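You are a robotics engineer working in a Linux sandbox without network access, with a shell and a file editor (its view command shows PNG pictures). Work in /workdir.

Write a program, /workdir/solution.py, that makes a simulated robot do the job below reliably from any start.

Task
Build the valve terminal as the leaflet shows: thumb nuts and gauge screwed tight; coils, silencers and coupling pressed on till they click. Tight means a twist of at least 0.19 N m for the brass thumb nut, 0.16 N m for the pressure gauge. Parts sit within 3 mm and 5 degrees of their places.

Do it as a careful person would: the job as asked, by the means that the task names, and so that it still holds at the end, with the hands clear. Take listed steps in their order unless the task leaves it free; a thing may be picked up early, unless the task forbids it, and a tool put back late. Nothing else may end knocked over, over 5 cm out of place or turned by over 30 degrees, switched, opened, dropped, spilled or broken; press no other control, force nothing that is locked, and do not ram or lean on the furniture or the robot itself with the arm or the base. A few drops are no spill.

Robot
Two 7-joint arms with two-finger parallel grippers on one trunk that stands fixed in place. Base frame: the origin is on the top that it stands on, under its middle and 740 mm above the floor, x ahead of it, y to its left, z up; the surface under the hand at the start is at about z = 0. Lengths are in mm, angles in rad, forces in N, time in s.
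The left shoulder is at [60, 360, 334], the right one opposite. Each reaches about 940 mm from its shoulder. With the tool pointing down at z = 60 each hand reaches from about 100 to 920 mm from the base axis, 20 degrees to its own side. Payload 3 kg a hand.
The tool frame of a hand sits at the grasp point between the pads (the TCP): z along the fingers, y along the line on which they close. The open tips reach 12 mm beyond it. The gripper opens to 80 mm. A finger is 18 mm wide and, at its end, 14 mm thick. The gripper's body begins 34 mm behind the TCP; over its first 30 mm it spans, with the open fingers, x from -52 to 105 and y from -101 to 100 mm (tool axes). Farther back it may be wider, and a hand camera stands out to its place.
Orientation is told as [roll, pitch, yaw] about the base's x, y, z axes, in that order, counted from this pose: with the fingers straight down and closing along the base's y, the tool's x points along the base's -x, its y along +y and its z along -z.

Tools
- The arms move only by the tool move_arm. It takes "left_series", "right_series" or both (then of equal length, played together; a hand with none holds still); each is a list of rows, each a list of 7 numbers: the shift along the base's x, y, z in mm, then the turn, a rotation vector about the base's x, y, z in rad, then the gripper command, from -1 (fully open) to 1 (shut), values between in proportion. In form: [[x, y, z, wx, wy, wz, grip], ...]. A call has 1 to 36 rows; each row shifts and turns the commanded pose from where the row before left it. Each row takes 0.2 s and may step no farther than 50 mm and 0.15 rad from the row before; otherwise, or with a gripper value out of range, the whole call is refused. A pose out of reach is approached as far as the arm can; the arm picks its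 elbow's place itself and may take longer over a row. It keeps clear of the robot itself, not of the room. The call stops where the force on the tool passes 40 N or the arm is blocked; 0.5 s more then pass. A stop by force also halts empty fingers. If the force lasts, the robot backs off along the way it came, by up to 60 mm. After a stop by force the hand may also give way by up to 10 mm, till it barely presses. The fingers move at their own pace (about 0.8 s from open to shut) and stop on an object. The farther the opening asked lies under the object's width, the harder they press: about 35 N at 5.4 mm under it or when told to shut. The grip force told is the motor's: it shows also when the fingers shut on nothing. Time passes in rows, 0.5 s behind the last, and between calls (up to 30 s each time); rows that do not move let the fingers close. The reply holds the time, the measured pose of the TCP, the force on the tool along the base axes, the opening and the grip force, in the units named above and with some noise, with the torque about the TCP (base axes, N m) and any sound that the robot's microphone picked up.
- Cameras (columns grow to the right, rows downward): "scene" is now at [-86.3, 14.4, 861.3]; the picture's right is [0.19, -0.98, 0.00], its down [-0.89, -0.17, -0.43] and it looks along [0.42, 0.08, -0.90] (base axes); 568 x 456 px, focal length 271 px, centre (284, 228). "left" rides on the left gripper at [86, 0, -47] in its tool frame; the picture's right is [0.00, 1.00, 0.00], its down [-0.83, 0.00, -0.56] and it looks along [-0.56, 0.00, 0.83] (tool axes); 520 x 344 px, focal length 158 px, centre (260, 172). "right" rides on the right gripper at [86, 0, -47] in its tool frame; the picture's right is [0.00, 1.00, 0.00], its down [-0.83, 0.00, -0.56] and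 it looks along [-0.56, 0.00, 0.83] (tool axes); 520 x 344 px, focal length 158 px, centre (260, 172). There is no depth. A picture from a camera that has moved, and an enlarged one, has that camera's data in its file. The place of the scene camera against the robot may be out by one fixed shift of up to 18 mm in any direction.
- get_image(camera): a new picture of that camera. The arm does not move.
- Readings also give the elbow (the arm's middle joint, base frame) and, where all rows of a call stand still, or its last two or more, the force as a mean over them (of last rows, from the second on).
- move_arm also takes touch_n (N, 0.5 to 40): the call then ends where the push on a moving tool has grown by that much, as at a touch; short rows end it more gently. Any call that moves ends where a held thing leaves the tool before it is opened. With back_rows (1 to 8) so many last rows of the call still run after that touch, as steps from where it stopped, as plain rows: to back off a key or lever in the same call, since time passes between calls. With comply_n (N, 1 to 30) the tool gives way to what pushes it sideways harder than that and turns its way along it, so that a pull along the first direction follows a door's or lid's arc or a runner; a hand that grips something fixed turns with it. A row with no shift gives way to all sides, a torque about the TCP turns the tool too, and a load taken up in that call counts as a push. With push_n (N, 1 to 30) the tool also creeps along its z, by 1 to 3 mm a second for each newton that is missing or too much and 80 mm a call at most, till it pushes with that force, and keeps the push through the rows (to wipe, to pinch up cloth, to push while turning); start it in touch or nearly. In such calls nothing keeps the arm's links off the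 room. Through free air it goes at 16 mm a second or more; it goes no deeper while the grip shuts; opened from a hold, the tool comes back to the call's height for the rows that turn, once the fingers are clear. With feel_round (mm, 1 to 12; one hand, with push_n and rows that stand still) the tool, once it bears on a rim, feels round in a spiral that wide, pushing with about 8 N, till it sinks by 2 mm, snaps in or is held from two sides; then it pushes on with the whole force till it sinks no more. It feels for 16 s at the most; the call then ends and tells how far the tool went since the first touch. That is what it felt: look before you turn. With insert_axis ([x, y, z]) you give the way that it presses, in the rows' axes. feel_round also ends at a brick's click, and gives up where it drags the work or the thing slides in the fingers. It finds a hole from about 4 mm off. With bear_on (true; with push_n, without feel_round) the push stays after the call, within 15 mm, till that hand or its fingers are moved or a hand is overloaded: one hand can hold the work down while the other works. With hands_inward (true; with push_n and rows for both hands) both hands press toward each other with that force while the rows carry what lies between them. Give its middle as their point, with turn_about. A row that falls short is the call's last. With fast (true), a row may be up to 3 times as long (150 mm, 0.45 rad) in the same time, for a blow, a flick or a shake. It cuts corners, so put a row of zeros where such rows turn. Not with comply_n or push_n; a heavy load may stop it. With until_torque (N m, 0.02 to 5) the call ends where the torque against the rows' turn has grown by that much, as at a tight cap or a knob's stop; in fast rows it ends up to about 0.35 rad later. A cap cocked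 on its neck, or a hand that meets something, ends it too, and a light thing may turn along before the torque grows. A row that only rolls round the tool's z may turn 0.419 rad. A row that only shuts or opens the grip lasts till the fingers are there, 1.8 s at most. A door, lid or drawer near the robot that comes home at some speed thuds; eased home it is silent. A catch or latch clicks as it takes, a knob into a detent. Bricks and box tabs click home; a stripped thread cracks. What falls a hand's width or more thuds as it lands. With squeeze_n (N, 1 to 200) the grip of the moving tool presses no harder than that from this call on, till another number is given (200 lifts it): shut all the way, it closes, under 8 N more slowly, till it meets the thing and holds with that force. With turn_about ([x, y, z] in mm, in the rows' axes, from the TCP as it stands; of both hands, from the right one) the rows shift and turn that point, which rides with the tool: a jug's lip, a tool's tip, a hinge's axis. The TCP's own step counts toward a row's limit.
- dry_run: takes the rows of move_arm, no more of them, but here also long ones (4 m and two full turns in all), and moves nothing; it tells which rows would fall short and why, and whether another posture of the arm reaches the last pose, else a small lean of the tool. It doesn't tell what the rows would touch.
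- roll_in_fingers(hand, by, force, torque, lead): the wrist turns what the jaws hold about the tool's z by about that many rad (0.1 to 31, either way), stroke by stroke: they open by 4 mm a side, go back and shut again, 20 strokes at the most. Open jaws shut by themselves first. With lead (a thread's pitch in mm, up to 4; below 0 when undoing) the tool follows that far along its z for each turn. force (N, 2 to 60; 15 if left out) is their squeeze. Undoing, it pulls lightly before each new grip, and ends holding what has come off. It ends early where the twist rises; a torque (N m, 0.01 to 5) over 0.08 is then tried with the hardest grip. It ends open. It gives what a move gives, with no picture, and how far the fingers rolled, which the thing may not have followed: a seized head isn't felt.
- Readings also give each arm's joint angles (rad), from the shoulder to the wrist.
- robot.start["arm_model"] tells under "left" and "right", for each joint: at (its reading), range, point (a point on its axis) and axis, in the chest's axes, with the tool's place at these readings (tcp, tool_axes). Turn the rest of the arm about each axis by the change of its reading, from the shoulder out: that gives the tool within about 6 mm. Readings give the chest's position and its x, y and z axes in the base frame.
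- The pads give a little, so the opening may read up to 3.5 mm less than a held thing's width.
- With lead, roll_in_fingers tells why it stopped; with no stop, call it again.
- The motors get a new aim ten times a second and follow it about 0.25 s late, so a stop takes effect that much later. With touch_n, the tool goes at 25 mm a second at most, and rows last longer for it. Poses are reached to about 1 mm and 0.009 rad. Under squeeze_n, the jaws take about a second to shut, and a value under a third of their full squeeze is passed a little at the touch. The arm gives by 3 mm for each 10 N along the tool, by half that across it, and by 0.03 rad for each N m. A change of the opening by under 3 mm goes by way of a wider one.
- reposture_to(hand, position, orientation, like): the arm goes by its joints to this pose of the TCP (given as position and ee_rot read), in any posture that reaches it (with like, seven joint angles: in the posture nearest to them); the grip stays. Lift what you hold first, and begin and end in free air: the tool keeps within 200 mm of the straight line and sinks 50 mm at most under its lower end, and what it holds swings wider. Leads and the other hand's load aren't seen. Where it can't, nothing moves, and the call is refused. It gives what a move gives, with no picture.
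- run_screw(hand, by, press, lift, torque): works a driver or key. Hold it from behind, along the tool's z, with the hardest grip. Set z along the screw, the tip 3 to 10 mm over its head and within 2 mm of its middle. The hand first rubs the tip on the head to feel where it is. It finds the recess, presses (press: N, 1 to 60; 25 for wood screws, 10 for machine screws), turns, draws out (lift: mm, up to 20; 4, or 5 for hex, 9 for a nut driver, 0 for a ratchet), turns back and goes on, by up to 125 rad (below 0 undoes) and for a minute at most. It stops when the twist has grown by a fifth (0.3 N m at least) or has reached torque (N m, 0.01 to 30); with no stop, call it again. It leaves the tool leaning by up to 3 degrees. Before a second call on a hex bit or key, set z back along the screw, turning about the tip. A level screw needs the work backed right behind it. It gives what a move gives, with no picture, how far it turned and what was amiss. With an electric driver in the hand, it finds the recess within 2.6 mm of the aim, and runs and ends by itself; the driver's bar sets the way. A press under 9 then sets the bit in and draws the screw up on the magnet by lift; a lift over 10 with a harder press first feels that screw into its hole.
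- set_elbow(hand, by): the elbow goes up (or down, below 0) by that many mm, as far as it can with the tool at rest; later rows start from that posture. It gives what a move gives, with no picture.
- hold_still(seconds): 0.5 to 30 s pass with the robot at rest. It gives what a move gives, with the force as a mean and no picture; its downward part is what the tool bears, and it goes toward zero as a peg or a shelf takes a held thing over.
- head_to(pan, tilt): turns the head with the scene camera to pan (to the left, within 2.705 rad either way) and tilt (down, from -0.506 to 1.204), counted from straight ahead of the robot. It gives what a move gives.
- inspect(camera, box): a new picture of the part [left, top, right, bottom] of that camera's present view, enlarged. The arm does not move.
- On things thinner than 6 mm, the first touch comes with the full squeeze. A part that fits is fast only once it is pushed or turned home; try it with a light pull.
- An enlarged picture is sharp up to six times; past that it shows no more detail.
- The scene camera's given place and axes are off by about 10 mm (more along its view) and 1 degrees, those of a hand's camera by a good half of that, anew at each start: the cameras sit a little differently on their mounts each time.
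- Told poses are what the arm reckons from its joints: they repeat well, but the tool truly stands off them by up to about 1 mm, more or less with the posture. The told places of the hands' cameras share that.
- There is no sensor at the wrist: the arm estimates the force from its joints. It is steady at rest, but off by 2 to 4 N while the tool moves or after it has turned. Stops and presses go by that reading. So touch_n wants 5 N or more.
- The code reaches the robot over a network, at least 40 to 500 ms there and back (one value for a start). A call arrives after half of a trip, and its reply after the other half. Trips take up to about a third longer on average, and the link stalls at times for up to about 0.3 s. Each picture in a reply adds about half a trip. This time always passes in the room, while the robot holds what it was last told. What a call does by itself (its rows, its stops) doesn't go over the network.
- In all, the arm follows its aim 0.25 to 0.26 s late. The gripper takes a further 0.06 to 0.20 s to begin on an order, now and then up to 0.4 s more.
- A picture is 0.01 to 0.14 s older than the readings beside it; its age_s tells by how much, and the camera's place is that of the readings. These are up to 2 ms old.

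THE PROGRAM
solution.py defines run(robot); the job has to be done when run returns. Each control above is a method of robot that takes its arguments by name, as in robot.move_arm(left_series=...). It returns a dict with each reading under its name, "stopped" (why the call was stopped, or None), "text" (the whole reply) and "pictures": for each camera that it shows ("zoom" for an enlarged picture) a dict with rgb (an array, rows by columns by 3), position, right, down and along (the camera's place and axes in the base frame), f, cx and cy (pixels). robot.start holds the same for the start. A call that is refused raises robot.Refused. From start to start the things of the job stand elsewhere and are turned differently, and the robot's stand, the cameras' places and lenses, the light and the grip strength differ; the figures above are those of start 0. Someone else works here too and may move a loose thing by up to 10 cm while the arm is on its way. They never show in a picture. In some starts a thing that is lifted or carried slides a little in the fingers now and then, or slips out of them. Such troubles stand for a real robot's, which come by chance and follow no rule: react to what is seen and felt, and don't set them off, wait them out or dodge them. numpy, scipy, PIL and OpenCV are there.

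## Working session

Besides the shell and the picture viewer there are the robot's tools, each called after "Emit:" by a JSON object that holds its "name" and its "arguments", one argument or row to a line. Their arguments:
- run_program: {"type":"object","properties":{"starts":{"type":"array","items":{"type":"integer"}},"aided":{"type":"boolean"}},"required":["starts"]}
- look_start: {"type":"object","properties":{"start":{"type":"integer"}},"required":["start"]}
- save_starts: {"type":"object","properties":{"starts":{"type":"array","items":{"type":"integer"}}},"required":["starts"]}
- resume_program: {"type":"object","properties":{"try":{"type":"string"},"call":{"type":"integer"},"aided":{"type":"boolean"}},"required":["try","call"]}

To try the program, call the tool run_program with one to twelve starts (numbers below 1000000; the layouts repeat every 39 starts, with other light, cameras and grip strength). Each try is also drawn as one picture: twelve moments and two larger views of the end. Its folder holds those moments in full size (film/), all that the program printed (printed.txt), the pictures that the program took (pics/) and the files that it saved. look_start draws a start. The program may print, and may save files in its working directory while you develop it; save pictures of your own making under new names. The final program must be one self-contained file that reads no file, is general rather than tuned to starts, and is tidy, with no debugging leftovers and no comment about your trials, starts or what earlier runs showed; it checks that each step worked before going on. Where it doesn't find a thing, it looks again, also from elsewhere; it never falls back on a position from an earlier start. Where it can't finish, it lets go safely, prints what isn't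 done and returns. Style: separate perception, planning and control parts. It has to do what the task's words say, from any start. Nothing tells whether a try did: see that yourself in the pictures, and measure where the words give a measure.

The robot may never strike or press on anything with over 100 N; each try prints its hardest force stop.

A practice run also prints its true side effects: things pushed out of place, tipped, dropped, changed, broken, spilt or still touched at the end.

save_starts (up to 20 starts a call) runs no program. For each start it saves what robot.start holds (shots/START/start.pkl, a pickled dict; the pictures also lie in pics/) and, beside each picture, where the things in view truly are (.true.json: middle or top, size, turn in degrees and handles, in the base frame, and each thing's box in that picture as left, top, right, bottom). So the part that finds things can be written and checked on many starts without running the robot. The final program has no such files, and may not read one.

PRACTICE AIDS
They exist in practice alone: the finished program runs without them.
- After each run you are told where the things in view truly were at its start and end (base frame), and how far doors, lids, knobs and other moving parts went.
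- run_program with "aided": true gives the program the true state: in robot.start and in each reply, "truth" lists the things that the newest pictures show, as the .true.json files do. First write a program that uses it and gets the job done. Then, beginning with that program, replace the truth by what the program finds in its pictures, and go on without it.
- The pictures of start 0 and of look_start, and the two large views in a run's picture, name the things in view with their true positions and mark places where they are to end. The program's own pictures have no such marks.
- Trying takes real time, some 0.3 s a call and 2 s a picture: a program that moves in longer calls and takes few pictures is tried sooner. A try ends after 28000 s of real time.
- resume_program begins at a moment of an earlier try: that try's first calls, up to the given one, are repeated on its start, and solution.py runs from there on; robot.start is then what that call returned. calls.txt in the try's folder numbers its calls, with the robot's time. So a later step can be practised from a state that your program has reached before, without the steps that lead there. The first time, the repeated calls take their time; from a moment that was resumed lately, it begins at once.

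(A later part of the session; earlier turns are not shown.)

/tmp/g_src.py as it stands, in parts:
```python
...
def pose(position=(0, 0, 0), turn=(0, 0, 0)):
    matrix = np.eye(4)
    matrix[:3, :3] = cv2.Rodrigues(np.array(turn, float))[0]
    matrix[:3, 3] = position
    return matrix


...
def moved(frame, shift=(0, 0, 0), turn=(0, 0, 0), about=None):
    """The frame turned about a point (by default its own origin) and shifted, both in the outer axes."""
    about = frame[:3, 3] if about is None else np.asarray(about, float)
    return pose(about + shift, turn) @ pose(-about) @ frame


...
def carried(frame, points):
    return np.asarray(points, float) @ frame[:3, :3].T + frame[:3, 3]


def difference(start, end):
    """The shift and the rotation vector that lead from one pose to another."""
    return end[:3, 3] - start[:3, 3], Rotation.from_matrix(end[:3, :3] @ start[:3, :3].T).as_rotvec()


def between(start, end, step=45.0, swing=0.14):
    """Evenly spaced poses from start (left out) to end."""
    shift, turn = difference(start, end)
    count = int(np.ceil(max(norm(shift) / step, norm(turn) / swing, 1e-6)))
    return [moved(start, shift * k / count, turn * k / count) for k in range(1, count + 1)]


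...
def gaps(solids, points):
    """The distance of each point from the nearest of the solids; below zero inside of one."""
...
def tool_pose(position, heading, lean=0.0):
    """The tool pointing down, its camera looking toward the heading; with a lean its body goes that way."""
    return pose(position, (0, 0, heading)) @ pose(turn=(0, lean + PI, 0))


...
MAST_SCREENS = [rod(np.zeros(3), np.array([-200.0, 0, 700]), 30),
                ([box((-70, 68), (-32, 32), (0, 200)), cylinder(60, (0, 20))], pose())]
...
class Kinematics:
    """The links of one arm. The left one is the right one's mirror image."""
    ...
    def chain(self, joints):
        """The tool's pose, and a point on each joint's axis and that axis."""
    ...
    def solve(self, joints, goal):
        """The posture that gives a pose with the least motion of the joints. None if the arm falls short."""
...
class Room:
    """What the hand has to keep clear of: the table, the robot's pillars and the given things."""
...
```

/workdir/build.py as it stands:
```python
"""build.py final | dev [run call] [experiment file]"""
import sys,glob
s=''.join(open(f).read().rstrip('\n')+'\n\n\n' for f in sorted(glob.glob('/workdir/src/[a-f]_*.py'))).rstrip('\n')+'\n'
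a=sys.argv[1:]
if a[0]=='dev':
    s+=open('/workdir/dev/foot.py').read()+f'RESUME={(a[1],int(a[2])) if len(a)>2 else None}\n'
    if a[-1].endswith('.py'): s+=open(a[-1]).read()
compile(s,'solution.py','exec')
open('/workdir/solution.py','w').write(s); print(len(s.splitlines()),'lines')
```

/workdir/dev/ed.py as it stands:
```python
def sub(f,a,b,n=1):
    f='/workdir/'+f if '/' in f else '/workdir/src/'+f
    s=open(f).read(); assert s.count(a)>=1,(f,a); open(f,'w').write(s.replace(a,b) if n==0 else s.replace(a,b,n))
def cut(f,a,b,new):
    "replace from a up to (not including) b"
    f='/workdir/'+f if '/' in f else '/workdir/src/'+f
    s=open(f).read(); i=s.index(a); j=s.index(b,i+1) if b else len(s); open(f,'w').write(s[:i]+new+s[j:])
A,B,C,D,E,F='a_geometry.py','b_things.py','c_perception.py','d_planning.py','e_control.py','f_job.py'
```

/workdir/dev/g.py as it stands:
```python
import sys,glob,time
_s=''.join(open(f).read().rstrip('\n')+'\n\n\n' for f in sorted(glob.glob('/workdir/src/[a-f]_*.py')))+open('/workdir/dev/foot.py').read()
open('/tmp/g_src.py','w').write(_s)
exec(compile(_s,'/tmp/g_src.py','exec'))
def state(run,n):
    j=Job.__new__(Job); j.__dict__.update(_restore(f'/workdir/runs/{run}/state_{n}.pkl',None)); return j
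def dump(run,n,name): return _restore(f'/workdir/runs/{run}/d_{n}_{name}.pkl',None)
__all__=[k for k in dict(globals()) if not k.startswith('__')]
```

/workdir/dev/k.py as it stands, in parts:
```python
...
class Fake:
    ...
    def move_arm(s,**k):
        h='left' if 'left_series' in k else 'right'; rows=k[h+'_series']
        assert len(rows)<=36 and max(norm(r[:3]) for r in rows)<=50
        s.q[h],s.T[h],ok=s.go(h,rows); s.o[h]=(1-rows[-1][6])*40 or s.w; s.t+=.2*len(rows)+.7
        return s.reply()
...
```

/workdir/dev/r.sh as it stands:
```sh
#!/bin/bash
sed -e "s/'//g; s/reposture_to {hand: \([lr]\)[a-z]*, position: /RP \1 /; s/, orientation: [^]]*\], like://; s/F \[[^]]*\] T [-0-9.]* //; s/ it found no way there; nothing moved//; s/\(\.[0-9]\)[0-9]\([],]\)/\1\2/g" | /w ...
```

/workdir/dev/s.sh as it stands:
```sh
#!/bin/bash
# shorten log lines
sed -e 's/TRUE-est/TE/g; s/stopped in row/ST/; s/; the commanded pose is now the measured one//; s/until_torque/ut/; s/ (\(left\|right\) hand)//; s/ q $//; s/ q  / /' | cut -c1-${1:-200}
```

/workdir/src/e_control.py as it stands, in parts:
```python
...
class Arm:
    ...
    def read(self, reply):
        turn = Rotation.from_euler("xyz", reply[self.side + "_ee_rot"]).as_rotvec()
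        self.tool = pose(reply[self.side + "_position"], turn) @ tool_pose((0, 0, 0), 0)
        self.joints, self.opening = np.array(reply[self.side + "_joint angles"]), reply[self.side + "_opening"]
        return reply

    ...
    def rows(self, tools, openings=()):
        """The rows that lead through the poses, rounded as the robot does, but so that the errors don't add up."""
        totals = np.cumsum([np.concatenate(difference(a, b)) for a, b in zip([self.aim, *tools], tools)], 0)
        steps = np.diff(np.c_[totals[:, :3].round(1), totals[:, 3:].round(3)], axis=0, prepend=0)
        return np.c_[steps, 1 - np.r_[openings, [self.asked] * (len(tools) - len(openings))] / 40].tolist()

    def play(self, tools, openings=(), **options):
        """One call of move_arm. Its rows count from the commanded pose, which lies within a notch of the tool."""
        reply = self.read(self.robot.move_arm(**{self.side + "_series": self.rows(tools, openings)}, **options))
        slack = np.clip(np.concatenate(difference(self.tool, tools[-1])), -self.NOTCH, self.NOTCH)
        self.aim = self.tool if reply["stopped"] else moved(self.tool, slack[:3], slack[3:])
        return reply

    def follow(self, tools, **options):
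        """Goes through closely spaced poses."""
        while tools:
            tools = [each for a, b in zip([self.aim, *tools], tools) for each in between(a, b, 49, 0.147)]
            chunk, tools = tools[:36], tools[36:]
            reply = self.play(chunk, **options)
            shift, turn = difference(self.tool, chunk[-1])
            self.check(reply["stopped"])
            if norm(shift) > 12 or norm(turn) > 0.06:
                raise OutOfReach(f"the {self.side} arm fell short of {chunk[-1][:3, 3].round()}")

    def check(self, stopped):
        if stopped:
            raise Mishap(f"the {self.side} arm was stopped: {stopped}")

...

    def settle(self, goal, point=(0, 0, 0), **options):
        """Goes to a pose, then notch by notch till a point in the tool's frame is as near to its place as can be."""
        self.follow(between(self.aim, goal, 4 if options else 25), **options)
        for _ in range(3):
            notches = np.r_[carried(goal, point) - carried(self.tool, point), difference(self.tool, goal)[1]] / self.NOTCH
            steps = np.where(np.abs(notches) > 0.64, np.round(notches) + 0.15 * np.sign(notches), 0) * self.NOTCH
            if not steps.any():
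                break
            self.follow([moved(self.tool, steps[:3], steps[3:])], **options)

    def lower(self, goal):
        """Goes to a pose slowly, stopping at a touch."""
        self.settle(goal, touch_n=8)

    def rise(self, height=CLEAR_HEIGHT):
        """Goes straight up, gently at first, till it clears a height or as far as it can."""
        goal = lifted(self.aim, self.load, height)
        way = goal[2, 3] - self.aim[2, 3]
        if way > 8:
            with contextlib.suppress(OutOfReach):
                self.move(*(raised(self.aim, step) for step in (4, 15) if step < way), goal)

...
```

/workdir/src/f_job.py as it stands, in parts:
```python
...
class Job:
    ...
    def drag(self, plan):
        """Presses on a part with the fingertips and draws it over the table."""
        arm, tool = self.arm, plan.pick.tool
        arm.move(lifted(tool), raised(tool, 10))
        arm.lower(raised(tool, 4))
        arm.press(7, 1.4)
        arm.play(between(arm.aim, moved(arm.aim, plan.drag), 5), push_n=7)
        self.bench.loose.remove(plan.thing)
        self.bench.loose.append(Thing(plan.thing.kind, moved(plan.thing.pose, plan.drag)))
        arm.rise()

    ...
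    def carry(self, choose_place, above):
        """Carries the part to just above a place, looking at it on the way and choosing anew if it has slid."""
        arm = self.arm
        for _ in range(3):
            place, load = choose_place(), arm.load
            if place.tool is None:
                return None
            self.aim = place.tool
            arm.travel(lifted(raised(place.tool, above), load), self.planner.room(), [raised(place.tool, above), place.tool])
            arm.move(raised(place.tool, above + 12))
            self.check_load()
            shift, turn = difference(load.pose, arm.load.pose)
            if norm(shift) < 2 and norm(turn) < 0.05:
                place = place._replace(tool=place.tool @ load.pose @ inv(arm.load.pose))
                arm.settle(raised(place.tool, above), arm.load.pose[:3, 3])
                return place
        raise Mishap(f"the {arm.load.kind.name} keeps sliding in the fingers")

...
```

```bash
cd /workdir; sed -n '/#470 /,/#512 /p' runs/022_start48/out.txt | grep -E '^  #[0-9]+ t|trying' | sed -E 's/position: .*like: [^]]*\]//; s/\] \[[^]]*\] F/] F/; s/ q.*$//' | cut -c1-130; echo; sed -n '/#120 /,/#153 /p' runs/022_start53/out.txt | grep -E '^  #[0-9]+ t|trying' | sed -E 's/position: .*like: [^]]*\]//; s/\] \[[^]]*\] F/] F/' | cut -c1-150
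```

```text
  #470 t842  {right: 11, until_torque: 0.45} [339.0, 158.4, 86.6] F [-3.2, -1.3, -7.1] T -0.1 o 23.6
  #471 t847  {right: 14} [339.9, 159.0, 86.2] F [-3.7, 3.5, -1.2] T 0.12 o 24.1
  #472 t850  {right: 11, until_torque: 0.45} [338.2, 158.9, 85.8] F [-5.8, 2.7, -6.2] T -0.24 o 24.1
  #473 t854  {right: 14} [340.5, 159.2, 85.6] F [-7.5, 7.2, 0.9] T -0.06 o 23.8
  #474 t857  {right: 11, until_torque: 0.45} [337.7, 158.8, 85.1] F [-7.0, -0.5, -4.6] T -0.3 o 23.6
  #475 t862  {right: 14} [340.8, 159.9, 85.1] F [-6.8, 7.3, 0.5] T 0.05 o 23.6
  #476 t865  {right: 11, until_torque: 0.45} [337.4, 158.9, 84.5] F [-13.4, 0.8, -5.8] T -0.29 o 23.6
  #477 t870  {right: 14} [341.2, 160.1, 84.5] F [-9.4, 11.2, -0.2] T 0.04 o 24.1
  #478 t872  {right: 11, until_torque: 0.45} [340.2, 158.0, 84.0] F [-13.1, -1.9, -2.7] T -0.32 o 23.6
  #479 t877  {right: 14} [341.3, 160.5, 84.1] F [-9.6, 12.6, -0.2] T -0.12 o 23.8
  #480 t878  {right: 2, until_torque: 0.45} [342.5, 158.7, 83.7] F [-9.6, 8.5, 1.6] T -0.02 o 23.8
  #481 t881  {right: 5} [340.0, 158.7, 83.9] F [-10.7, 11.3, 0.0] T 0.01 o 23.8
  #482 t883  {right: 1} [340.0, 158.8, 83.9] F [0.4, -0.5, 0.0] T -0.02 o 32.7
  #483 t884  {right: 3} [345.9, 153.2, 113.1] F [-0.3, -0.4, -0.2] T 0.01 o 32.7
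  #485 t889 reposture_to {hand: right, } [223.0, 103.2, 230.7] F [-1.4, -1.2, 1.1] T 0.0 o 32.7
  #486 t892 reposture_to {hand: right, } [425.9, -7.3, 161.6] F [1.7, 0.1, 0.3] T -0.15 o 32.7
  #487 t894 reposture_to {hand: right, } [454.9, -79.1, 159.0] F [0.6, 0.6, -1.5] T -0.29 o 32.7
  #488 t896 reposture_to {hand: right, } [314.4, -207.2, 107.5] F [0.3, 0.2, 0.3] T -0.05 o 32.7
  #489 t898 reposture_to {hand: right, } [265.5, -96.6, 132.1] F [0.3, -0.4, -1.0] T 0.04 o 32.7
  #490 t900 reposture_to {hand: right, } [403.0, -95.5, 151.5] F [0.0, -0.3, -1.3] T -0.12 o 32.7
  #491 t902 reposture_to {hand: right, } [394.9, -35.5, 106.1] F [-0.6, -0.3, -1.3] T -0.08 o 32.7
  #492 t905 reposture_to {hand: right, } [454.6, -42.3, 114.3] F [0.5, -1.1, -3.5] T -0.1 o 32.7
  #493 t907 reposture_to {hand: right, } [486.9, -135.8, 120.6] F [1.3, -2.4, -7.2] T -0.11 o 32.7
  #494 t910 reposture_to {hand: right, } [420.4, -234.6, 113.8] F [2.5, -4.2, -9.4] T -0.08 o 32.7
  #495 t912 reposture_to {hand: right, } [289.9, -250.1, 114.4] F [4.2, -4.9, -12.7] T -0.25 o 32.7
  #496 t913 reposture_to {hand: right, } [269.3, -270.1, 126.0] F [4.6, -3.9, -11.7] T -0.37 o 32.7
trying again: the right arm finds no way to [ 173. -272.  117.]
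  #497 t915  {right: 1} [269.2, -270.2, 126.0] F [5.4, -4.2, -12.0] T -0.42 o 42.8
  #498 t920 reposture_to {hand: right, } [398.2, -272.8, 110.9] F [3.5, -5.0, -10.1] T -0.17 o 42.8
  #499 t922 reposture_to {hand: right, } [475.5, -169.7, 123.5] F [0.8, -3.8, -7.6] T 0.0 o 42.8
  #500 t924 reposture_to {hand: right, } [441.6, -47.2, 130.3] F [1.0, -2.7, -4.6] T -0.09 o 42.8
  #501 t927 reposture_to {hand: right, } [344.4, -2.9, 116.7] F [-0.7, -1.1, -1.5] T -0.01 o 42.8
  #502 t929 reposture_to {hand: right, } [282.8, -50.8, 103.1] F [-0.4, 0.4, 0.2] T 0.08 o 42.8
  #503 t931 reposture_to {hand: right, } [310.1, -121.1, 117.5] F [-0.9, -0.6, -0.9] T -0.09 o 42.8
  #504 t933 reposture_to {hand: right, } [247.2, -60.7, 164.4] F [0.0, -1.4, -1.0] T -0.1 o 42.8
  #505 t935 reposture_to {hand: right, } [227.9, -249.3, 88.3] F [-0.9, -0.4, -0.1] T 0.01 o 42.8
trying again: the right arm finds no way to [ 173. -272.  117.]
  #506 t936  {right: 2} [228.3, -247.9, 114.3] F [-0.5, -1.1, -0.6] T -0.02 o 42.8
  #509 t942 reposture_to {hand: right, } [211.3, -234.2, 121.0] F [-0.7, -1.5, -0.6] T -0.07 o 42.8
  #510 t943 reposture_to {hand: right, } [248.2, -248.1, 106.6] F [-0.6, -0.3, -0.6] T -0.06 o 42.8
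  #511 t946 reposture_to {hand: right, } [269.8, -202.7, 99.1] F [-0.9, -0.2, 0.9] T 0.05 o 42.8
  #512 t949 reposture_to {hand: right, } [395.2, -210.0, 209.0] F [0.6, -0.1, -1.0] T -0.1 o 42.8

  #120 t180 reposture_to {hand: right, } [381.3, -185.3, 106.0] F [2.2, -1.6, 2.3] T -0.07 o 55.2 q [-0.6, 0.1, 1.1, 2.7, -0.3, 0.7, -0.7]
  #121 t183 reposture_to {hand: right, } [422.2, -380.8, 135.4] F [2.4, 0.1, 2.4] T -0.37 o 55.2 q [-1.5, 0.2, 1.5, 2.6, -0.6, 0.9, -0.8]
  #122 t185 reposture_to {hand: right, } [355.4, -378.3, 122.9] F [0.8, -1.5, 0.3] T -0.03 o 55.2 q [-2.1, 0.5, 1.9, 2.9, -0.9, 0.8, -0.9]
  #124 t186  {right: 2} [356.4, -378.5, 122.2] F [2.1, -1.0, 1.1] T 0.12 o 55.2 q 
  #125 t187  {right: 2} [356.9, -379.2, 77.4] F [2.1, -0.1, 1.2] T -0.15 o 55.2 q 
  #127 t189  {right: 2} [355.8, -379.3, 57.6] F [0.5, -0.2, 1.7] T 0.07 o 55.2 q 
  #128 t190  {right: 1} [355.8, -380.2, 57.8] F [0.7, -0.3, 2.0] T 0.04 o 55.2 q 
  #129 t191  {right: 1} [355.9, -380.2, 57.8] F [0.8, -0.4, 1.7] T 0.06 o 55.2 q 
  #130 t192  {right: 1} [355.7, -379.0, 57.6] F [0.6, -2.1, 0.9] T 0.05 o 55.2 q 
  #131 t195  {right: 11, push_n: 8, comply_n: 3} [355.5, -379.2, 51.5] F [-3.3, -2.1, 6.4] T -0.03 o 55.2 q [-2.5, -0.2, 2.7, 2.9, 0.9, 0.1, -2.3]
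  #132 t197  {right: 9, push_n: 8, comply_n: 3} [355.6, -379.1, 48.8] F [-0.9, -2.2, 1.8] T 0.05 o 55.2 q [-2.5, -0.2, 2.7, 2.9, 0.9, 0.1, -2.3]
  #133 t199  {right: 8, push_n: 8, comply_n: 3} [355.4, -379.1, 41.2] F [-2.8, 1.3, 4.3] T 0.0 o 55.2 q 
  #134 t201  {right: 1} [355.4, -379.1, 41.2] F [0.8, -0.2, 1.5] T -0.07 o 70.2 q 
  #135 t203  {right: 5} [355.7, -380.3, 124.9] F [0.8, -1.3, 0.9] T -0.02 o 70.2 q 
  #138 t206  {right: 7} [279.6, -139.8, 121.4] F [0.3, -0.7, 2.6] T 0.05 o 74.1 q 
  #140 t210  {right: 5} [279.6, -141.8, 35.9] F [1.0, -1.7, 1.8] T -0.06 o 74.1 q 
  #142 t211  {right: 1} [279.6, -141.0, 36.5] F [0.9, -1.3, 1.7] T -0.15 o 74.1 q 
  #143 t213  {right: 5, touch_n: 8} [279.4, -141.2, 18.1] F [0.2, 1.6, -0.6] T -0.01 o 74.1 q 
  #144 t214  {right: 1, touch_n: 8} [279.4, -141.4, 18.2] F [0.4, 0.9, 1.0] T 0.05 o 74.1 q 
  #145 t214  {right: 1, touch_n: 8} [279.4, -141.4, 18.1] F [0.0, 0.0, 0.1] T 0.01 o 74.1 q 
  #146 t215  {right: 1, touch_n: 8} [279.6, -141.6, 18.2] F [0.3, -0.4, -0.2] T 0.0 o 74.1 q 
  #147 t217  {right: 1} [279.5, -141.6, 18.1] F [0.2, -0.3, -0.3] T 0.01 o 55.4 q 
  #148 t219  {right: 5} [279.5, -141.5, 122.0] F [-0.7, -1.4, -1.4] T 0.03 o 55.4 q 
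  #150 t226  {right: 26} [355.5, -421.9, 122.9] F [6.0, 3.6, 2.4] T 0.02 o 55.4 q [-2.5, 0.3, 2.2, 2.9, -0.5, 0.6, 1.8]
  #151 t228  {right: 2} [355.7, -422.1, 77.8] F [6.2, 3.5, 3.0] T 0.13 o 55.4 q 
  #153 t229  {right: 2} [355.5, -421.7, 53.3] F [7.9, 4.1, 1.9] T 0.04 o 55.4 q 
```

```bash
cd /workdir; cat > dev/x5.py <<'E'
def experiment(robot):
    m=lambda rows,**k: robot.move_arm(right_series=[list(r)+[1] for r in rows],**k)
    z=(0,)*6
    m([z]*3)
    m([(0,0,5,0,0,0)])
    m([z],touch_n=8)
    m([(0,0,-2,0,0,0)],touch_n=8)
    m([(0,0,-3,0,0,0)],touch_n=8)
    robot.hold_still(seconds=1)
    m([(0,0,30,0,0,0)]*2)
    m([(0,0,-4,0,0,0)]*2,touch_n=8)
    m([z]*5,push_n=8)
    m([z]*3)
    m([z]*5,push_n=8,comply_n=3)
    m([z]*3)
E
python build.py dev dev/x5.py
```

```text
2239 lines
```

Emit:
{"name": "resume_program", "arguments": {
  "try": "022_start53",
  "call": 153,
  "aided": true
}}

```text
start 53: the program ran to its end; ended at 245 s after 12 calls; force stops 0; side effects: vt seal1 is still touched; picture: runs/024_start53/film.png
truly, at the start (base frame, mm): seal plate middle [277.0, -199.0, 12.0], turned -86.0 degrees; solenoid valve middle [135.0, -106.0, 26.0], turned 73.0 degrees; seal plate middle [279.0, -141.0, 12.0], turned -90.0 degrees; solenoid valve middle [400.0, -21.0, 26.0], turned 59.0 degrees; seal plate middle [285.0, -89.0, 12.0], turned -83.0 degrees; blanking block middle [119.0, -182.0, 14.0], turned -175.0 degrees; seal plate middle [280.0, -34.0, 12.0], turned -90.0 degrees; solenoid valve middle [451.0, -198.0, 26.0], turned 136.0 degrees; clamp bar middle [506.0, -705.0, 4.0], turned -166.0 degrees; valve coil middle [456.0, -426.0, 14.0], turned 95.0 degrees; valve coil middle [372.0, -211.0, 14.0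], turned 146.0 degrees; valve coil middle [211.0, -247.0, 14.0], turned -83.0 degrees; silencer middle [464.0, -277.0, 23.0], turned -146.0 degrees; hose coupling middle [440.0, -481.0, 17.0], turned 84.0 degrees; valve leaflet middle [662.0, -347.0, 133.0], turned -87.0 degrees; cylinder cap middle [430.0, 115.0, 7.0], turned -90.0 degrees
truly, at the end (base frame, mm): seal plate middle [277.0, -199.0, 12.0], turned -86.0 degrees; solenoid valve middle [135.0, -106.0, 26.0], turned 73.0 degrees; seal plate middle [355.0, -422.0, 85.0], turned 90.0 degrees; solenoid valve middle [400.0, -21.0, 26.0], turned 59.0 degrees; seal plate middle [355.0, -334.0, 30.0], turned -89.0 degrees; blanking block middle [119.0, -182.0, 14.0], turned -175.0 degrees; seal plate middle [355.0, -378.0, 30.0], turned -90.0 degrees; solenoid valve middle [451.0, -198.0, 26.0], turned 136.0 degrees; clamp bar middle [506.0, -705.0, 4.0], turned -166.0 degrees; brass thumb nut middle [208.0, -448.0, 8.0], turned -44.0 degrees; brass thumb nut middle [157.0, -455.0, 8.0], turned 175.0 degrees; valve coil middle [456.0, -426.0, 14.0], turned 95.0 degrees; valve coil middle [372.0, -211.0, 14.0], turned 146.0 degrees; valve coil middle [211.0, -247.0, 14.0], turned -83.0 degrees; pressure gauge middle [184.0, -552.0, 17.0], turned 106.0 degrees; silencer middle [464.0, -277.0, 23.0], turned -146.0 degrees
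```

```bash
cd /workdir; cut -c1-200 runs/024_start53/out.txt
```

```text
  #1 t232  {right: 3} [355.2, -421.1, 52.7] [-0.007, -0.002, -1.564] F [7.7, 2.5, 1.8] T -0.13 o 55.4 q 
  #2 t232  {right: 1} [355.2, -421.3, 57.1] [-0.007, -0.002, -1.564] F [7.6, 2.3, 1.3] T -0.31 o 55.4 q 
  #3 t233  {right: 1, touch_n: 8} [355.3, -421.3, 57.0] [-0.007, -0.001, -1.566] F [0.0, 0.1, 0.1] T -0.01 o 55.4 q 
  #4 t234  {right: 1, touch_n: 8} [355.1, -421.0, 55.6] [-0.007, -0.001, -1.566] F [0.3, 0.0, 0.7] T 0.06 o 55.4 q 
  #5 t235  {right: 1, touch_n: 8} [355.1, -421.4, 52.2] [-0.007, -0.002, -1.564] F [-1.5, -1.3, -0.4] T 0.07 o 55.4 q 
  #6 t236 hold_still {seconds: 1} [355.1, -421.4, 52.2] [-0.007, -0.002, -1.566] F [-1.4, -1.1, -0.3] T 0.07 o 55.4 q [-2.6, -0.2, 2.6, 2.9, 0.8, 0.1, 0.8]
  #7 t238  {right: 2} [355.0, -421.8, 112.2] [-0.004, 0.0, -1.567] F [0.3, 0.2, -1.3] T 0.19 o 55.4 q 
  #8 t239  {right: 2, touch_n: 8} [355.1, -421.4, 104.7] [-0.004, -0.002, -1.567] F [-1.6, -0.4, 0.7] T 0.02 o 55.4 q 
  #9 t241  {right: 5, push_n: 8} [355.1, -421.8, 97.3] [-0.004, -0.002, -1.567] F [-0.9, -0.7, 0.9] T 0.01 o 55.4 q 
  #10 t242  {right: 3} [355.1, -421.8, 97.4] [-0.004, -0.002, -1.567] F [-1.2, -0.5, 0.8] T 0.01 o 55.4 q 
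  #11 t244  {right: 5, push_n: 8, comply_n: 3} [355.1, -421.6, 91.3] [-0.004, -0.002, -1.567] F [-1.4, -2.0, 1.6] T -0.04 o 55.4 q 
  #12 t245  {right: 3} [355.1, -421.5, 91.3] [-0.004, -0.002, -1.567] F [-1.3, -2.2, 1.7] T -0.06 o 55.4 q 
END t245 real 21 cpu 1
```

```bash
cd /workdir/dev; python - <<'E'
from ed import *
cut(E,'    def play(self, tools','    def follow(','''    def play(self, tools, openings=(), **options):
        """One call of move_arm. Its rows count from the aim, the pose that was last commanded."""
        reply = self.read(self.robot.move_arm(**{self.side + "_series": self.rows(tools, openings)}, **options))
        self.aim = self.tool if reply["stopped"] or "push_n" in options else tools[-1]
        return reply

''')
sub(E,'''            self.check(reply["stopped"])
            if norm(shift) > 12''','''            self.check(reply["stopped"])
            self.aim = moved(self.tool, *np.clip([*shift, *turn], -self.NOTCH, self.NOTCH).reshape(2, 3))
            if norm(shift) > 12''')
sub(E,'"""Goes through closely spaced poses."""','"""Goes through closely spaced poses in free air, where the tool stays within a notch of its aim."""')
cut(E,'    def settle(self','    def rise(','''    def settle(self, goal, point=(0, 0, 0)):
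        """Goes to a pose slowly, and then notch by notch till a point in the tool's frame is as near as can be.

        It stops at a touch. That also clears the reading of the force of the error that it gathers on long ways.
        """
        self.follow(between(self.aim, goal, 4), touch_n=8)
        for _ in range(3):
            miss = np.r_[carried(goal, point) - carried(self.tool, point), difference(self.tool, goal)[1]] / self.NOTCH
            steps = np.where(np.abs(miss) > 0.64, np.round(miss) + 0.15 * np.sign(miss), 0) * self.NOTCH
            if not steps.any():
                break
            self.follow([moved(self.tool, steps[:3], steps[3:])], touch_n=8)

''')
sub(F,'arm.lower(','arm.settle(',0)
E
cd ..; for r in 43 44 48 54; do grep -n -B4 -A2 'passed its limit\|was blocked\|left the tool' runs/022_start$r/out.txt | grep -v 'inspect\|dry' | sed "s/^/$r /" | dev/r.sh 215; done
```

```text
43 149-fit_load: plate(0.0,0.0,8.9 y-90.0 t179.9 m1.00) -> plate(-0.1,-0.0,8.9 y-89.9 t179.9 m0.44) TE [-0.5 -1.4  0.6] y-90.0 t0 
43 150-  #121 t149  {left: 1} [305.5, -33.6, 53.8] [-0.004, -0.002, -1.569] o 55.5
43 151-  #122 t152  {left: 12, push_n: 8, comply_n: 3} [304.6, -33.1, 40.5] [0.0, -0.004, -1.567] o 55.5 q [0.9, 0.4, 0.1, 2.5, -0.2, 0.3, -0.4]
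43 152-  #123 t154  {left: 6, push_n: 8, comply_n: 3} [304.6, -33.0, 40.5] [0.0, -0.014, -1.569] o 55.5
43 153:  #124 t155  {left: 1} [304.2, -33.2, 40.6] [0.002, -0.011, -1.568] o 70.5 ST 1: the force on the tool passed its limit at 40 N (the readings are from after the stop)
43 154-  #125 t156  {left: 1} [304.2, -33.2, 40.6] [0.002, -0.011, -1.568] o 69.5
43 155-  #126 t157  {left: 4} [304.3, -32.5, 114.3] [0.002, -0.012, -1.568] o 69.5
44 134-fit_load: plate(-0.0,0.0,9.3 y90.0 t179.9 m1.00) -> plate(-0.1,0.2,9.3 y90.0 t179.8 m0.91) TE [0.1 1.3 0.1] y-90.0 t0 
44 135-  #101 t157  {left: 1} [304.2, 65.1, 54.3] [-0.003, -0.002, 1.567] o 55.4
44 136-  #102 t160  {left: 12, push_n: 8, comply_n: 3} [304.8, 65.2, 41.0] [-0.003, -0.002, 1.567] o 55.4 q [-0.9, -0.7, 2.1, 2.6, 1.3, 0.6, 1.5]
44 137:  #103 t161  {left: 6, push_n: 8, comply_n: 3} [304.8, 65.2, 40.5] [-0.003, -0.002, 1.567] o 55.4 ST 2: the force on the tool passed its limit at 40 N (the readings are from after the stop)
44 138-  #104 t162  {left: 1} [304.8, 65.2, 40.5] [-0.003, -0.002, 1.567] o 70.6
44 139-  #105 t164  {left: 4} [304.3, 65.7, 114.3] [-0.002, -0.002, 1.567] o 70.6
48 174-fit_load: plate(0.3,0.0,9.8 y90.0 t179.9 m1.00) -> plate(0.3,-0.1,9.8 y90.1 t179.9 m0.89) TE [-0.3 -0.1  1. ] y-90.0 t0 
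48 175-  #134 t218  {left: 1} [355.0, 72.3, 55.1] [-0.003, 0.006, 1.571] o 55.5
48 176-  #135 t219  {left: 1} [355.2, 72.5, 55.2] [-0.003, 0.006, 1.571] o 55.5
48 177-  #136 t220  {left: 1} [356.3, 72.2, 54.9] [-0.003, 0.006, 1.571] o 55.5
48 178:  #137 t223  {left: 12, push_n: 8, comply_n: 3} [354.6, 73.1, 40.3] [-0.002, 0.005, 1.571] o 55.5 q [-0.4, 0.6, 1.0, 2.5, -1.2, 0.5, -3.1] ST 12: the force on the tool passed its limit at 40 N (the readings a
48 179-  #138 t225  {left: 6, push_n: 8, comply_n: 3} [354.7, 73.0, 40.3] [0.0, 0.003, 1.571] o 55.5
48 180-  #139 t227  {left: 1} [354.7, 73.1, 40.4] [-0.002, 0.005, 1.571] o 70.5
54 122-fit_load: plate(-0.3,0.0,9.8 y-90.0 t179.8 m1.00) -> plate(-0.3,-0.0,9.8 y-90.0 t179.9 m0.71) TE [-0.5  0.   0.9] y-90.0 t0 
54 123-  #100 t143  {left: 1} [254.3, -84.0, 54.8] [-0.002, 0.0, -1.571] o 55.5
54 124-  #101 t146  {left: 12, push_n: 8, comply_n: 3} [254.9, -83.5, 40.5] [0.0, -0.002, -1.571] o 55.5 q [1.2, 0.4, 0.0, 2.4, 0.0, 0.3, -0.4]
54 125-  #102 t148  {left: 6, push_n: 8, comply_n: 3} [254.9, -83.5, 40.6] [0.0, -0.004, -1.5] o 55.5
54 126:  #103 t150  {left: 1} [254.6, -83.5, 40.9] [0.003, -0.002, -1.569] o 60.5 ST 1: the force on the tool passed its limit at 40 N (the readings are from after the stop)
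54 127-  #104 t151  {left: 1} [254.6, -83.5, 40.9] [0.003, -0.002, -1.569] o 70.5
54 128-  #105 t152  {left: 4} [254.4, -83.7, 114.8] [0.004, -0.005, -1.569] o 70.5
54 --
54 262-  #209 t331  {right: 1} [254.7, -215.0, 54.8] [-0.003, -0.015, 1.571] o 55.5
54 263-  #210 t332  {right: 1} [254.7, -214.3, 55.0] [-0.003, -0.015, 1.571] o 55.5
54 264-  #211 t333  {right: 1} [254.8, -215.4, 55.0] [-0.003, -0.015, 1.571] o 55.5
54 265-  #212 t336  {right: 12, push_n: 8, comply_n: 3} [254.4, -213.9, 41.4] [-0.009, -0.006, 1.571] o 55.5 q [0.9, 0.3, -0.6, 2.8, -2.1, -0.2, 1.0]
54 266:  #213 t338  {right: 6, push_n: 8, comply_n: 3} [254.8, -213.8, 40.6] [-0.002, -0.004, 1.571] o 55.5 ST 3: the force on the tool passed its limit at 40 N (the readings are from after the stop)
54 267-  #214 t339  {right: 1} [254.8, -213.8, 40.5] [0.0, -0.004, 1.571] o 69.5
54 268-  #215 t340  {right: 4} [254.8, -213.9, 114.0] [0.0, -0.013, 1.567] o 69.5
54 --
54 285-  #225 t354  {right: 1} [292.2, 42.5, 71.3] [0.003, -0.004, 1.756] o 73.5
54 286-  #226 t358  {right: 13, touch_n: 8} [292.6, 42.9, 22.2] [0.003, -0.004, 1.756] o 73.5 q [1.0, 0.4, 0.0, 2.5, 0.0, 0.2, -0.7]
54 287-  #227 t358  {right: 1, touch_n: 8} [292.6, 42.9, 22.3] [0.004, -0.003, 1.764] o 73.5
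54 288-  #228 t360  {right: 1} [292.6, 42.8, 22.1] [0.004, -0.003, 1.764] o 55.8
54 289:  #229 t363  {right: 5} [292.5, 43.0, 124.0] [0.002, -0.0, 1.766] o 0.0 ST 5: the held thing left the tool
54 290:trying again: the right arm was stopped: ST 5: the held thing left the tool
54 291-  #230 t364  {right: 1} [292.4, 43.0, 123.9] [0.002, -0.0, 1.766] o 8.0
54 292-  #231 t365  {right: 1} [292.5, 43.0, 123.9] [0.002, -0.0, 1.766] o 8.0
54 --
54 388-trying again: the left arm finds no way to [ 37. 191. 119.]
54 389-  #305 t488  {left: 1} [37.1, 189.8, 118.1] [-0.019, 0.183, -0.904] o 41.8
54 390-plan: blanking block of 1: left cost 17.5 block(36.8,191.5,0.0 y128.0 t0.1 m0.86) [36.1,190.9,16.9 h-142 l-17] w56 o74 c0.0 cpu6.1
54 391:  #306 t498 RP l [-252.0, 5.9, 203.8] [1.9, -0.0, 0.1, 2.5, -2.0, 0.0, -2.7]} [-97.4, 116.7, 103.1] [-0.2, -0.044, -0.962] o 41.8 q [2.0, 0.0, -0.1, 2.7, -2.5, -0.2, -2.9] the left wrist leant on something, u
54 392:trying again: the left arm was stopped: stopped: the arm was blocked
54 393:  #307 t499  {left: 2} [-98.0, 116.8, 103.5] [-0.2, -0.043, -0.963] o 73.8 the left wrist leant on something, up to 26 N hardest press of base, trunk or arm so far: 55 N ST 1: the arm was blocked (hand on the
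54 394-plan: blanking block of 1: left cost 18.5 block(36.8,191.5,0.0 y128.0 t0.1 m0.86) [37.4,190.8,16.9 h128 l17] w24 o42 c0.0 cpu2.8
54 395:  #308 t502  {left: 3} [-97.9, 116.9, 103.4] [-0.231, -0.042, -0.965] o 41.8 the left wrist leant on something, up to 5 N hardest press of base, trunk or arm so far: 55 N ST 1: the arm was blocked (arm near t
54 396:trying again: the left arm was stopped: ST 1: the arm was blocked (arm near the robots body)
54 397:  #309 t503  {left: 2} [-97.9, 116.9, 103.4] [-0.231, -0.042, -0.965] o 41.8 hardest press of base, trunk or arm so far: 55 N ST 1: the arm was blocked (arm near the robots body)
54 398-plan: blanking block of 1: left cost 19.5 block(36.8,191.5,0.0 y128.0 t0.1 m0.86) [36.1,190.9,16.9 h38 l17] w56 o74 c0.0 cpu2.9
54 399:  #310 t507  {left: 3} [-97.6, 117.1, 103.6] [-0.231, -0.044, -0.963] o 73.8 the left wrist leant on something, up to 18 N hardest press of base, trunk or arm so far: 55 N ST 1: the arm was blocked (arm near 
54 400:trying again: the left arm was stopped: ST 1: the arm was blocked (arm near the robots body)
54 401:  #311 t508  {left: 2} [-97.6, 117.1, 103.5] [-0.2, -0.042, -0.965] o 73.8 the left wrist leant on something, up to 17 N hardest press of base, trunk or arm so far: 55 N ST 1: the arm was blocked (hand on the
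54 402-plan: blanking block of 1: right cost 20.9 block(36.8,191.5,0.0 y128.0 t0.1 m0.86) [37.4,190.8,16.9 h128 l17] w24 o42 c0.0 cpu2.9
54 403:  #312 t512  {left: 3} [-97.6, 116.7, 103.9] [-0.232, -0.044, -0.963] o 73.8 the left wrist leant on something, up to 20 N hardest press of base, trunk or arm so far: 55 N ST 2: the arm was blocked (hand on t
54 404:trying again: the left arm was stopped: ST 2: the arm was blocked (hand on the robots body)
54 405:  #313 t513  {left: 2} [-97.5, 117.0, 104.0] [-0.2, -0.044, -0.963] o 73.8 the left wrist leant on something, up to 23 N hardest press of base, trunk or arm so far: 55 N ST 1: the arm was blocked (hand on the
54 406-plan: blanking block of 1: right cost 20.9 block(36.8,191.5,0.0 y128.0 t0.1 m0.86) [37.4,190.8,16.9 h128 l17] w24 o42 c0.0 cpu2.8
54 407:  #314 t516  {left: 3} [-96.3, 119.7, 105.3] [-0.227, -0.033, -0.963] o 73.8 the left wrist leant on something, up to 33 N hardest press of base, trunk or arm so far: 55 N ST 2: the arm was blocked
54 408:trying again: the left arm was stopped: ST 2: the arm was blocked
54 409:  #315 t518  {left: 2} [-96.5, 120.3, 115.7] [-0.232, -0.035, -0.963] o 73.8 the left wrist leant on something, up to 19 N hardest press of base, trunk or arm so far: 55 N ST 2: the arm was blocked (arm near 
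54 410-plan: blanking block of 1: right cost 20.9 block(36.8,191.5,0.0 y128.0 t0.1 m0.86) [37.4,190.8,16.9 h128 l17] w24 o42 c0.0 cpu2.9
54 411-  #316 t522  {left: 2} [-96.7, 120.1, 126.5] [-0.232, -0.033, -0.962] o 73.8 hardest press of base, trunk or arm so far: 55 N
```

```bash
cd /workdir/dev; export OMP_NUM_THREADS=1 OPENBLAS_NUM_THREADS=1; python - <<'E'
from g import *
K=Kinematics('left')
q=np.array([2.0,0,-0.1,2.7,-2.5,-0.2,-2.9])
T=pose((-97.4,116.7,103.1),Rotation.from_euler('xyz',[-.23,-.044,-.962]).as_rotvec())@tool_pose((0,0,0),0)
q=K.solve(q,T); T,P,A=K.chain(q); print(q,P.round(),A[5],carried(T,(0,0,-207)))
for s,f in MAST_SCREENS: print(gaps(s,carried(inv(f),P[4:5])),gaps(s,carried(inv(f)@T,Room.HAND_POINTS)).min())
E
cd ..; sed -n '/#286 /,/#305 /p' runs/022_start54/out.txt | grep -v 'inspect' | dev/r.sh 230 | uniq | tail -32
```

```text
[ 1.989  0.048 -0.098  2.74  -2.501 -0.178 -2.838] [[ 60. 360. 334.]
 [ 60. 360. 334.]
 [ 60. 360. 334.]
 [ 28. 268. 646.]
 [-37.  68. 314.]
 [-37.  68. 314.]
 [-97. 117. 103.]] [-0.938 -0.279  0.204] [-63.895 150.939 304.553]
[54.578] 48.12392705887228
[119.684] 40.88054374796949
  #286 t446  {left: 1} [253.8, -124.1, 68.7] [0.0, -0.035, -1.567] o 55.8
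  #287 t449  {left: 10, push_n: 8, comply_n: 3} [254.9, -126.6, 53.8] [0.0, -0.036, -1.569] o 55.8 q [0.9, 0.5, 0.3, 2.3, -0.3, 0.4, -0.2]
  #288 t450  {left: 1} [255.0, -126.6, 53.8] [0.0, -0.035, -1.567] o 69.8
  #289 t452  {left: 4} [254.3, -124.3, 109.6] [0.0, -0.037, -1.567] o 69.8
fit_seated: valve(253.9,-127.8,32.0 y-0.1 t0.0 m1.00) -> valve(253.8,-127.5,31.8 y-0.0 t0.1 m0.94) TE [ 1.1 -0.2  0.5] y-90.0 t0 
== put_on 6 blanking block call 290 t452
plan: blanking block of 1: left cost 15.4 block(36.8,191.5,0.0 y128.0 t0.1 m0.86) [37.4,190.8,16.9 h-52 l-17] w24 o42 c0.0 cpu5.3
  #291 t463 RP l [271.6, -114.0, 119.8] [0.4, 0.3, 0.6, 2.4, 0.7, 0.2, -0.8]} [271.9, -114.5, 119.9] [-0.346, -0.297, -1.224] o 69.8 q [0.4, 0.3, 0.7, 2.4, 0.7, 0.3, -0.9]
  #292 t465 RP l [292.2, -41.7, 111.9] [0.0, 0.3, 1.0, 2.5, 1.6, 0.1, -1.5]} [292.4, -41.5, 112.0] [-0.454, -0.377, -0.799] o 69.8 q [0.1, 0.3, 1.0, 2.5, 1.6, 0.1, -1.5]
  #293 t467 RP l [229.0, 46.3, 107.5] [-0.2, 0.3, 1.3, 2.6, 2.5, -0.0, -2.1]} [228.9, 46.5, 107.7] [-0.412, -0.211, -0.494] o 69.8 q [-0.3, 0.3, 1.4, 2.6, 2.5, -0.1, -2.0]
  #294 t468 RP l [182.0, 63.4, 113.7] [-0.3, 0.4, 1.4, 2.6, 2.6, -0.1, -2.2]} [181.9, 63.8, 113.8] [-0.396, -0.114, -0.573] o 69.8 q [-0.4, 0.4, 1.5, 2.7, 2.5, -0.2, -2.0]
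  #295 RP l [37.4, 190.7, 126.9] [-0.2, 0.4, 1.7, 2.8, 2.7, -0.4, -2.1]} REFUSED
  #295 t470 RP l [185.8, 114.6, 98.2] [-0.3, 0.3, 1.4, 2.7, 2.5, -0.2, -1.6]} [185.5, 115.0, 97.9] [-0.2, 0.044, -0.203] o 69.8 q [-0.4, 0.4, 1.5, 2.7, 2.4, -0.2, -1.6]
  #296 RP l [37.4, 190.7, 126.9] [-0.2, 0.4, 1.7, 2.8, 2.7, -0.4, -2.1]} REFUSED
  #296 t472 RP l [263.5, 38.2, 124.5] [-0.3, 0.1, 1.4, 2.6, 2.1, -0.0, -1.2]} [263.1, 37.7, 124.4] [-0.442, -0.1, -0.086] o 69.8 q [-0.3, 0.2, 1.4, 2.7, 2.1, -0.0, -1.1]
  #297 t474 RP l [339.9, -11.8, 160.6] [0.0, 0.0, 1.0, 2.6, 1.3, -0.0, -1.4]} [340.1, -12.1, 160.5] [0.0, -0.478, -1.236] o 69.8 q [0.1, 0.1, 1.0, 2.6, 1.3, 0.0, -1.5]
  #298 t476 RP l [353.1, -74.7, 219.6] [0.4, 0.0, 0.6, 2.5, 0.4, 0.0, -1.7]} [353.4, -74.9, 219.4] [0.4, -0.148, -2.389] o 69.8 q [0.2, 0.0, 0.9, 2.6, 0.4, 0.0, -1.7]
  #299 t478 RP l [327.2, -107.1, 268.9] [0.7, -0.0, 0.2, 2.5, -0.4, 0.0, -2.0]} [327.0, -107.2, 268.9] [0.363, 0.4, 2.937] o 69.8 q [0.8, -0.1, 0.2, 2.6, -0.4, 0.1, -2.0]
  #300 t480 RP l [308.2, -99.0, 296.4] [1.1, -0.1, -0.2, 2.5, -1.3, 0.1, -2.2]} [308.6, -99.1, 296.9] [-0.421, 0.621, 1.677] o 69.8 q [1.1, -0.2, -0.1, 2.5, -1.3, 0.1, -2.3]
  #301 t482 RP l [321.5, -70.0, 304.2] [1.5, -0.2, -0.6, 2.5, -2.1, 0.1, -2.5]} [321.3, -69.9, 304.6] [-0.927, 0.059, 0.756] o 69.8 q [1.4, -0.2, -0.5, 2.5, -2.2, 0.2, -2.5]
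  #302 t484 RP l [152.1, 75.4, 153.1] [1.8, -0.1, -0.8, 2.6, -2.8, -0.3, -2.8]} [152.0, 74.8, 153.3] [-0.278, -0.089, -0.414] o 69.8 q [1.7, -0.1, -0.7, 2.7, -2.7, -0.3, -2.9]
  #303 t486 RP l [37.2, 190.2, 118.0] [2.5, 0.0, -1.0, 2.8, -2.8, -0.4, -2.8]} [36.8, 190.0, 118.1] [-0.019, 0.181, -0.906] o 69.8 q [1.9, 0.0, -0.4, 2.8, -2.9, -0.5, -2.8]
  #304 dry left hand would fall short: row 4 (row 4: the arm would meet the robots body; short by 4.0 mm and 0.0 rad; no clear posture reaches the last pose from here; it does with the tool turned by [0.035, 0.262, 0.052] rad abou
trying again: the left arm finds no way to [ 37. 191. 119.]
  #305 t488  {left: 1} [37.1, 189.8, 118.1] [-0.019, 0.183, -0.904] o 41.8
```

View /workdir/runs/022_start54/film.png

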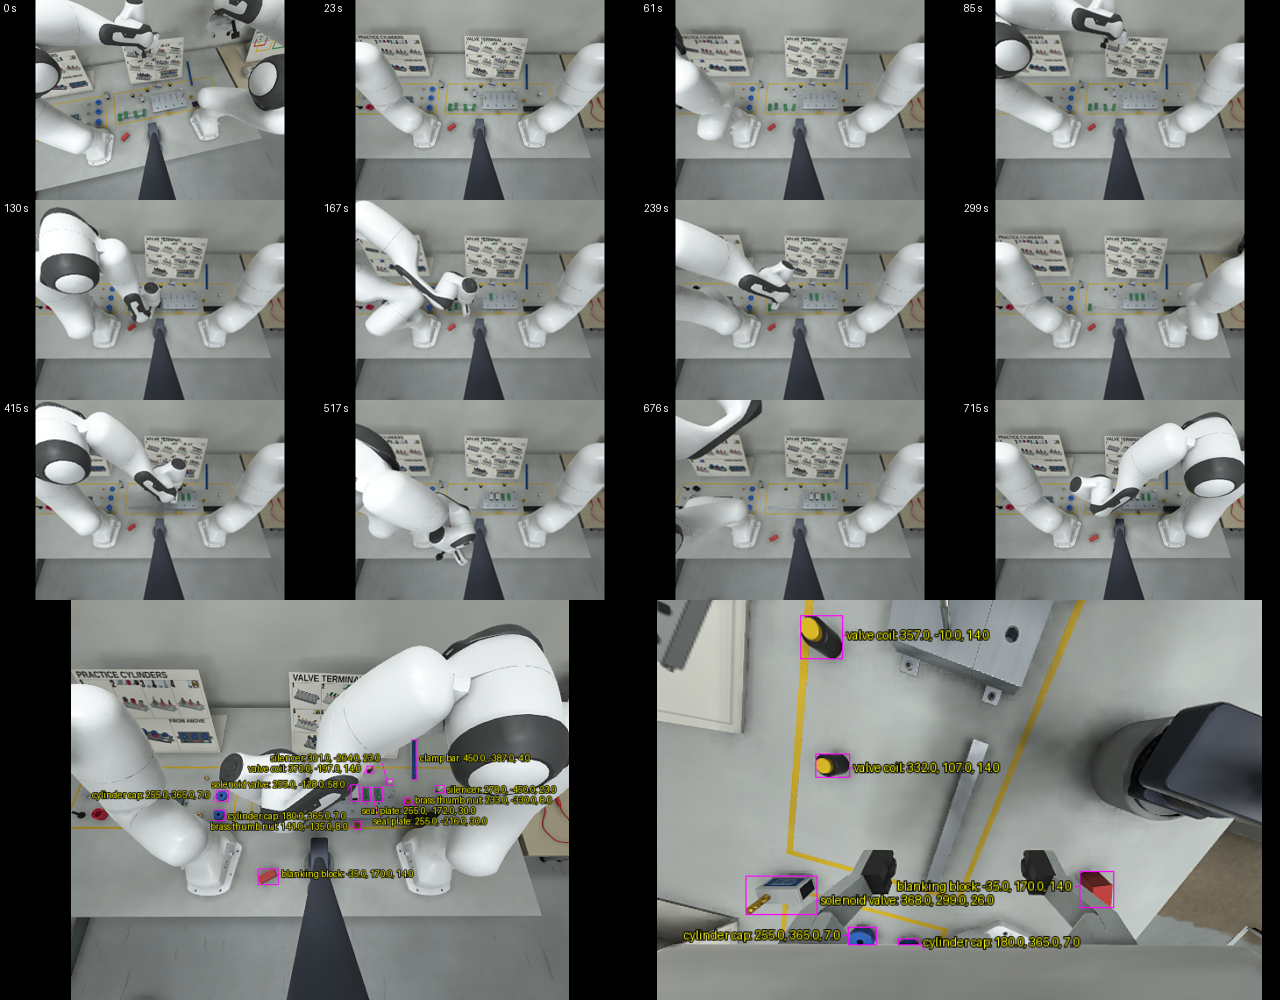

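```bash
cd /workdir; grep -h ' dry [lr]' runs/022_*/out.txt | sed -E 's/.*\(row [0-9]+: //; s/short by.*rad; //; s/by \[.*//' | cut -c1-150 | sort | uniq -c; grep -n ' dry [lr]' -B1 runs/022_start{54,43,49}/out.txt | sed 's/runs.022_start//; s/.out.txt//' | dev/r.sh 250 | sed 's/hand would fall short: //; s/no clear posture reaches the last pose from here/NCP/'| grep -v '^--' | head -40
```

```text
      3 joint 3 at its end (1 is at the shoulder); another posture of the arm reaches the last pose)
      3 the arm would meet the other arm; no clear posture reaches the last pose from here; it does with the tool turned 
      3 the arm would meet the robot's body; another posture of the arm reaches the last pose)
     13 the arm would meet the robot's body; no clear posture reaches the last pose from here; it does with the tool turned 
54-137-  #111 t167 RP l [176.9, 103.1, 122.3] [-0.8, 0.5, 1.8, 2.9, -0.9, 0.9, 0.5]} [176.8, 103.7, 122.2] [0.134, 0.199, -1.4] o 70.5 q [-0.9, 0.6, 1.9, 2.9, -1.0, 0.9, 0.5]
54:138:  #112 dry left row 5 (row 5: joint 3 at its end (1 is at the shoulder); short by 16.0 mm and 0.052 rad; another posture of the arm reaches the last pose)
54:139:  #113 dry left row 7 (row 7: joint 3 at its end (1 is at the shoulder); short by 16.0 mm and 0.052 rad; another posture of the arm reaches the last pose)
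54:140:  #114 dry left row 7 (row 7: joint 3 at its end (1 is at the shoulder); short by 16.0 mm and 0.052 rad; another posture of the arm reaches the last pose)
54-193-plan: seal plate of 1: left cost 7.9 plate(186.0,171.9,10.0 y-177.8 t0.0 m0.93) [186.0,171.9,19.5 h92 l0] w56 o74 c0.0 
54:194:  #153 dry left row 30 (row 30: the arm would meet the robots body; short by 29.0 mm and 0.332 rad; another posture of the arm reaches the last pose)
54-386-  #303 t486 RP l [37.2, 190.2, 118.0] [2.5, 0.0, -1.0, 2.8, -2.8, -0.4, -2.8]} [36.8, 190.0, 118.1] [-0.019, 0.181, -0.906] o 69.8 q [1.9, 0.0, -0.4, 2.8, -2.9, -0.5, -2.8]
54:387:  #304 dry left row 4 (row 4: the arm would meet the robots body; short by 4.0 mm and 0.0 rad; NCP; it does with the tool turned by [0.035, 0.262, 0.052] rad about the base ax
54-454-plan: blanking block of 1: right cost 14.1 block(35.4,191.4,-0.0 y128.3 t0.1 m1.00) [35.4,191.5,22.0 h38 l0] w56 o74 c1.1 cpu1.5
54:455:  #336 dry right row 11, 12, 13, 14 (row 11: the arm would meet the other arm; short by 0.0 mm and 0.105 rad; NCP; it does with the tool turned by [0.419, 0.332, 0.0] rad abou
54:456:  #337 dry right row 20, 21, 22, 23 (row 20: the arm would meet the other arm; short by 0.0 mm and 0.122 rad; NCP; it does with the tool turned by [0.419, 0.332, 0.0] rad abou
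54:457:  #338 dry right row 3, 4, 5 (row 3: the arm would meet the other arm; short by 5.0 mm and 0.017 rad; NCP; it does with the tool turned by [0.419, 0.332, 0.0] rad about the ba
```

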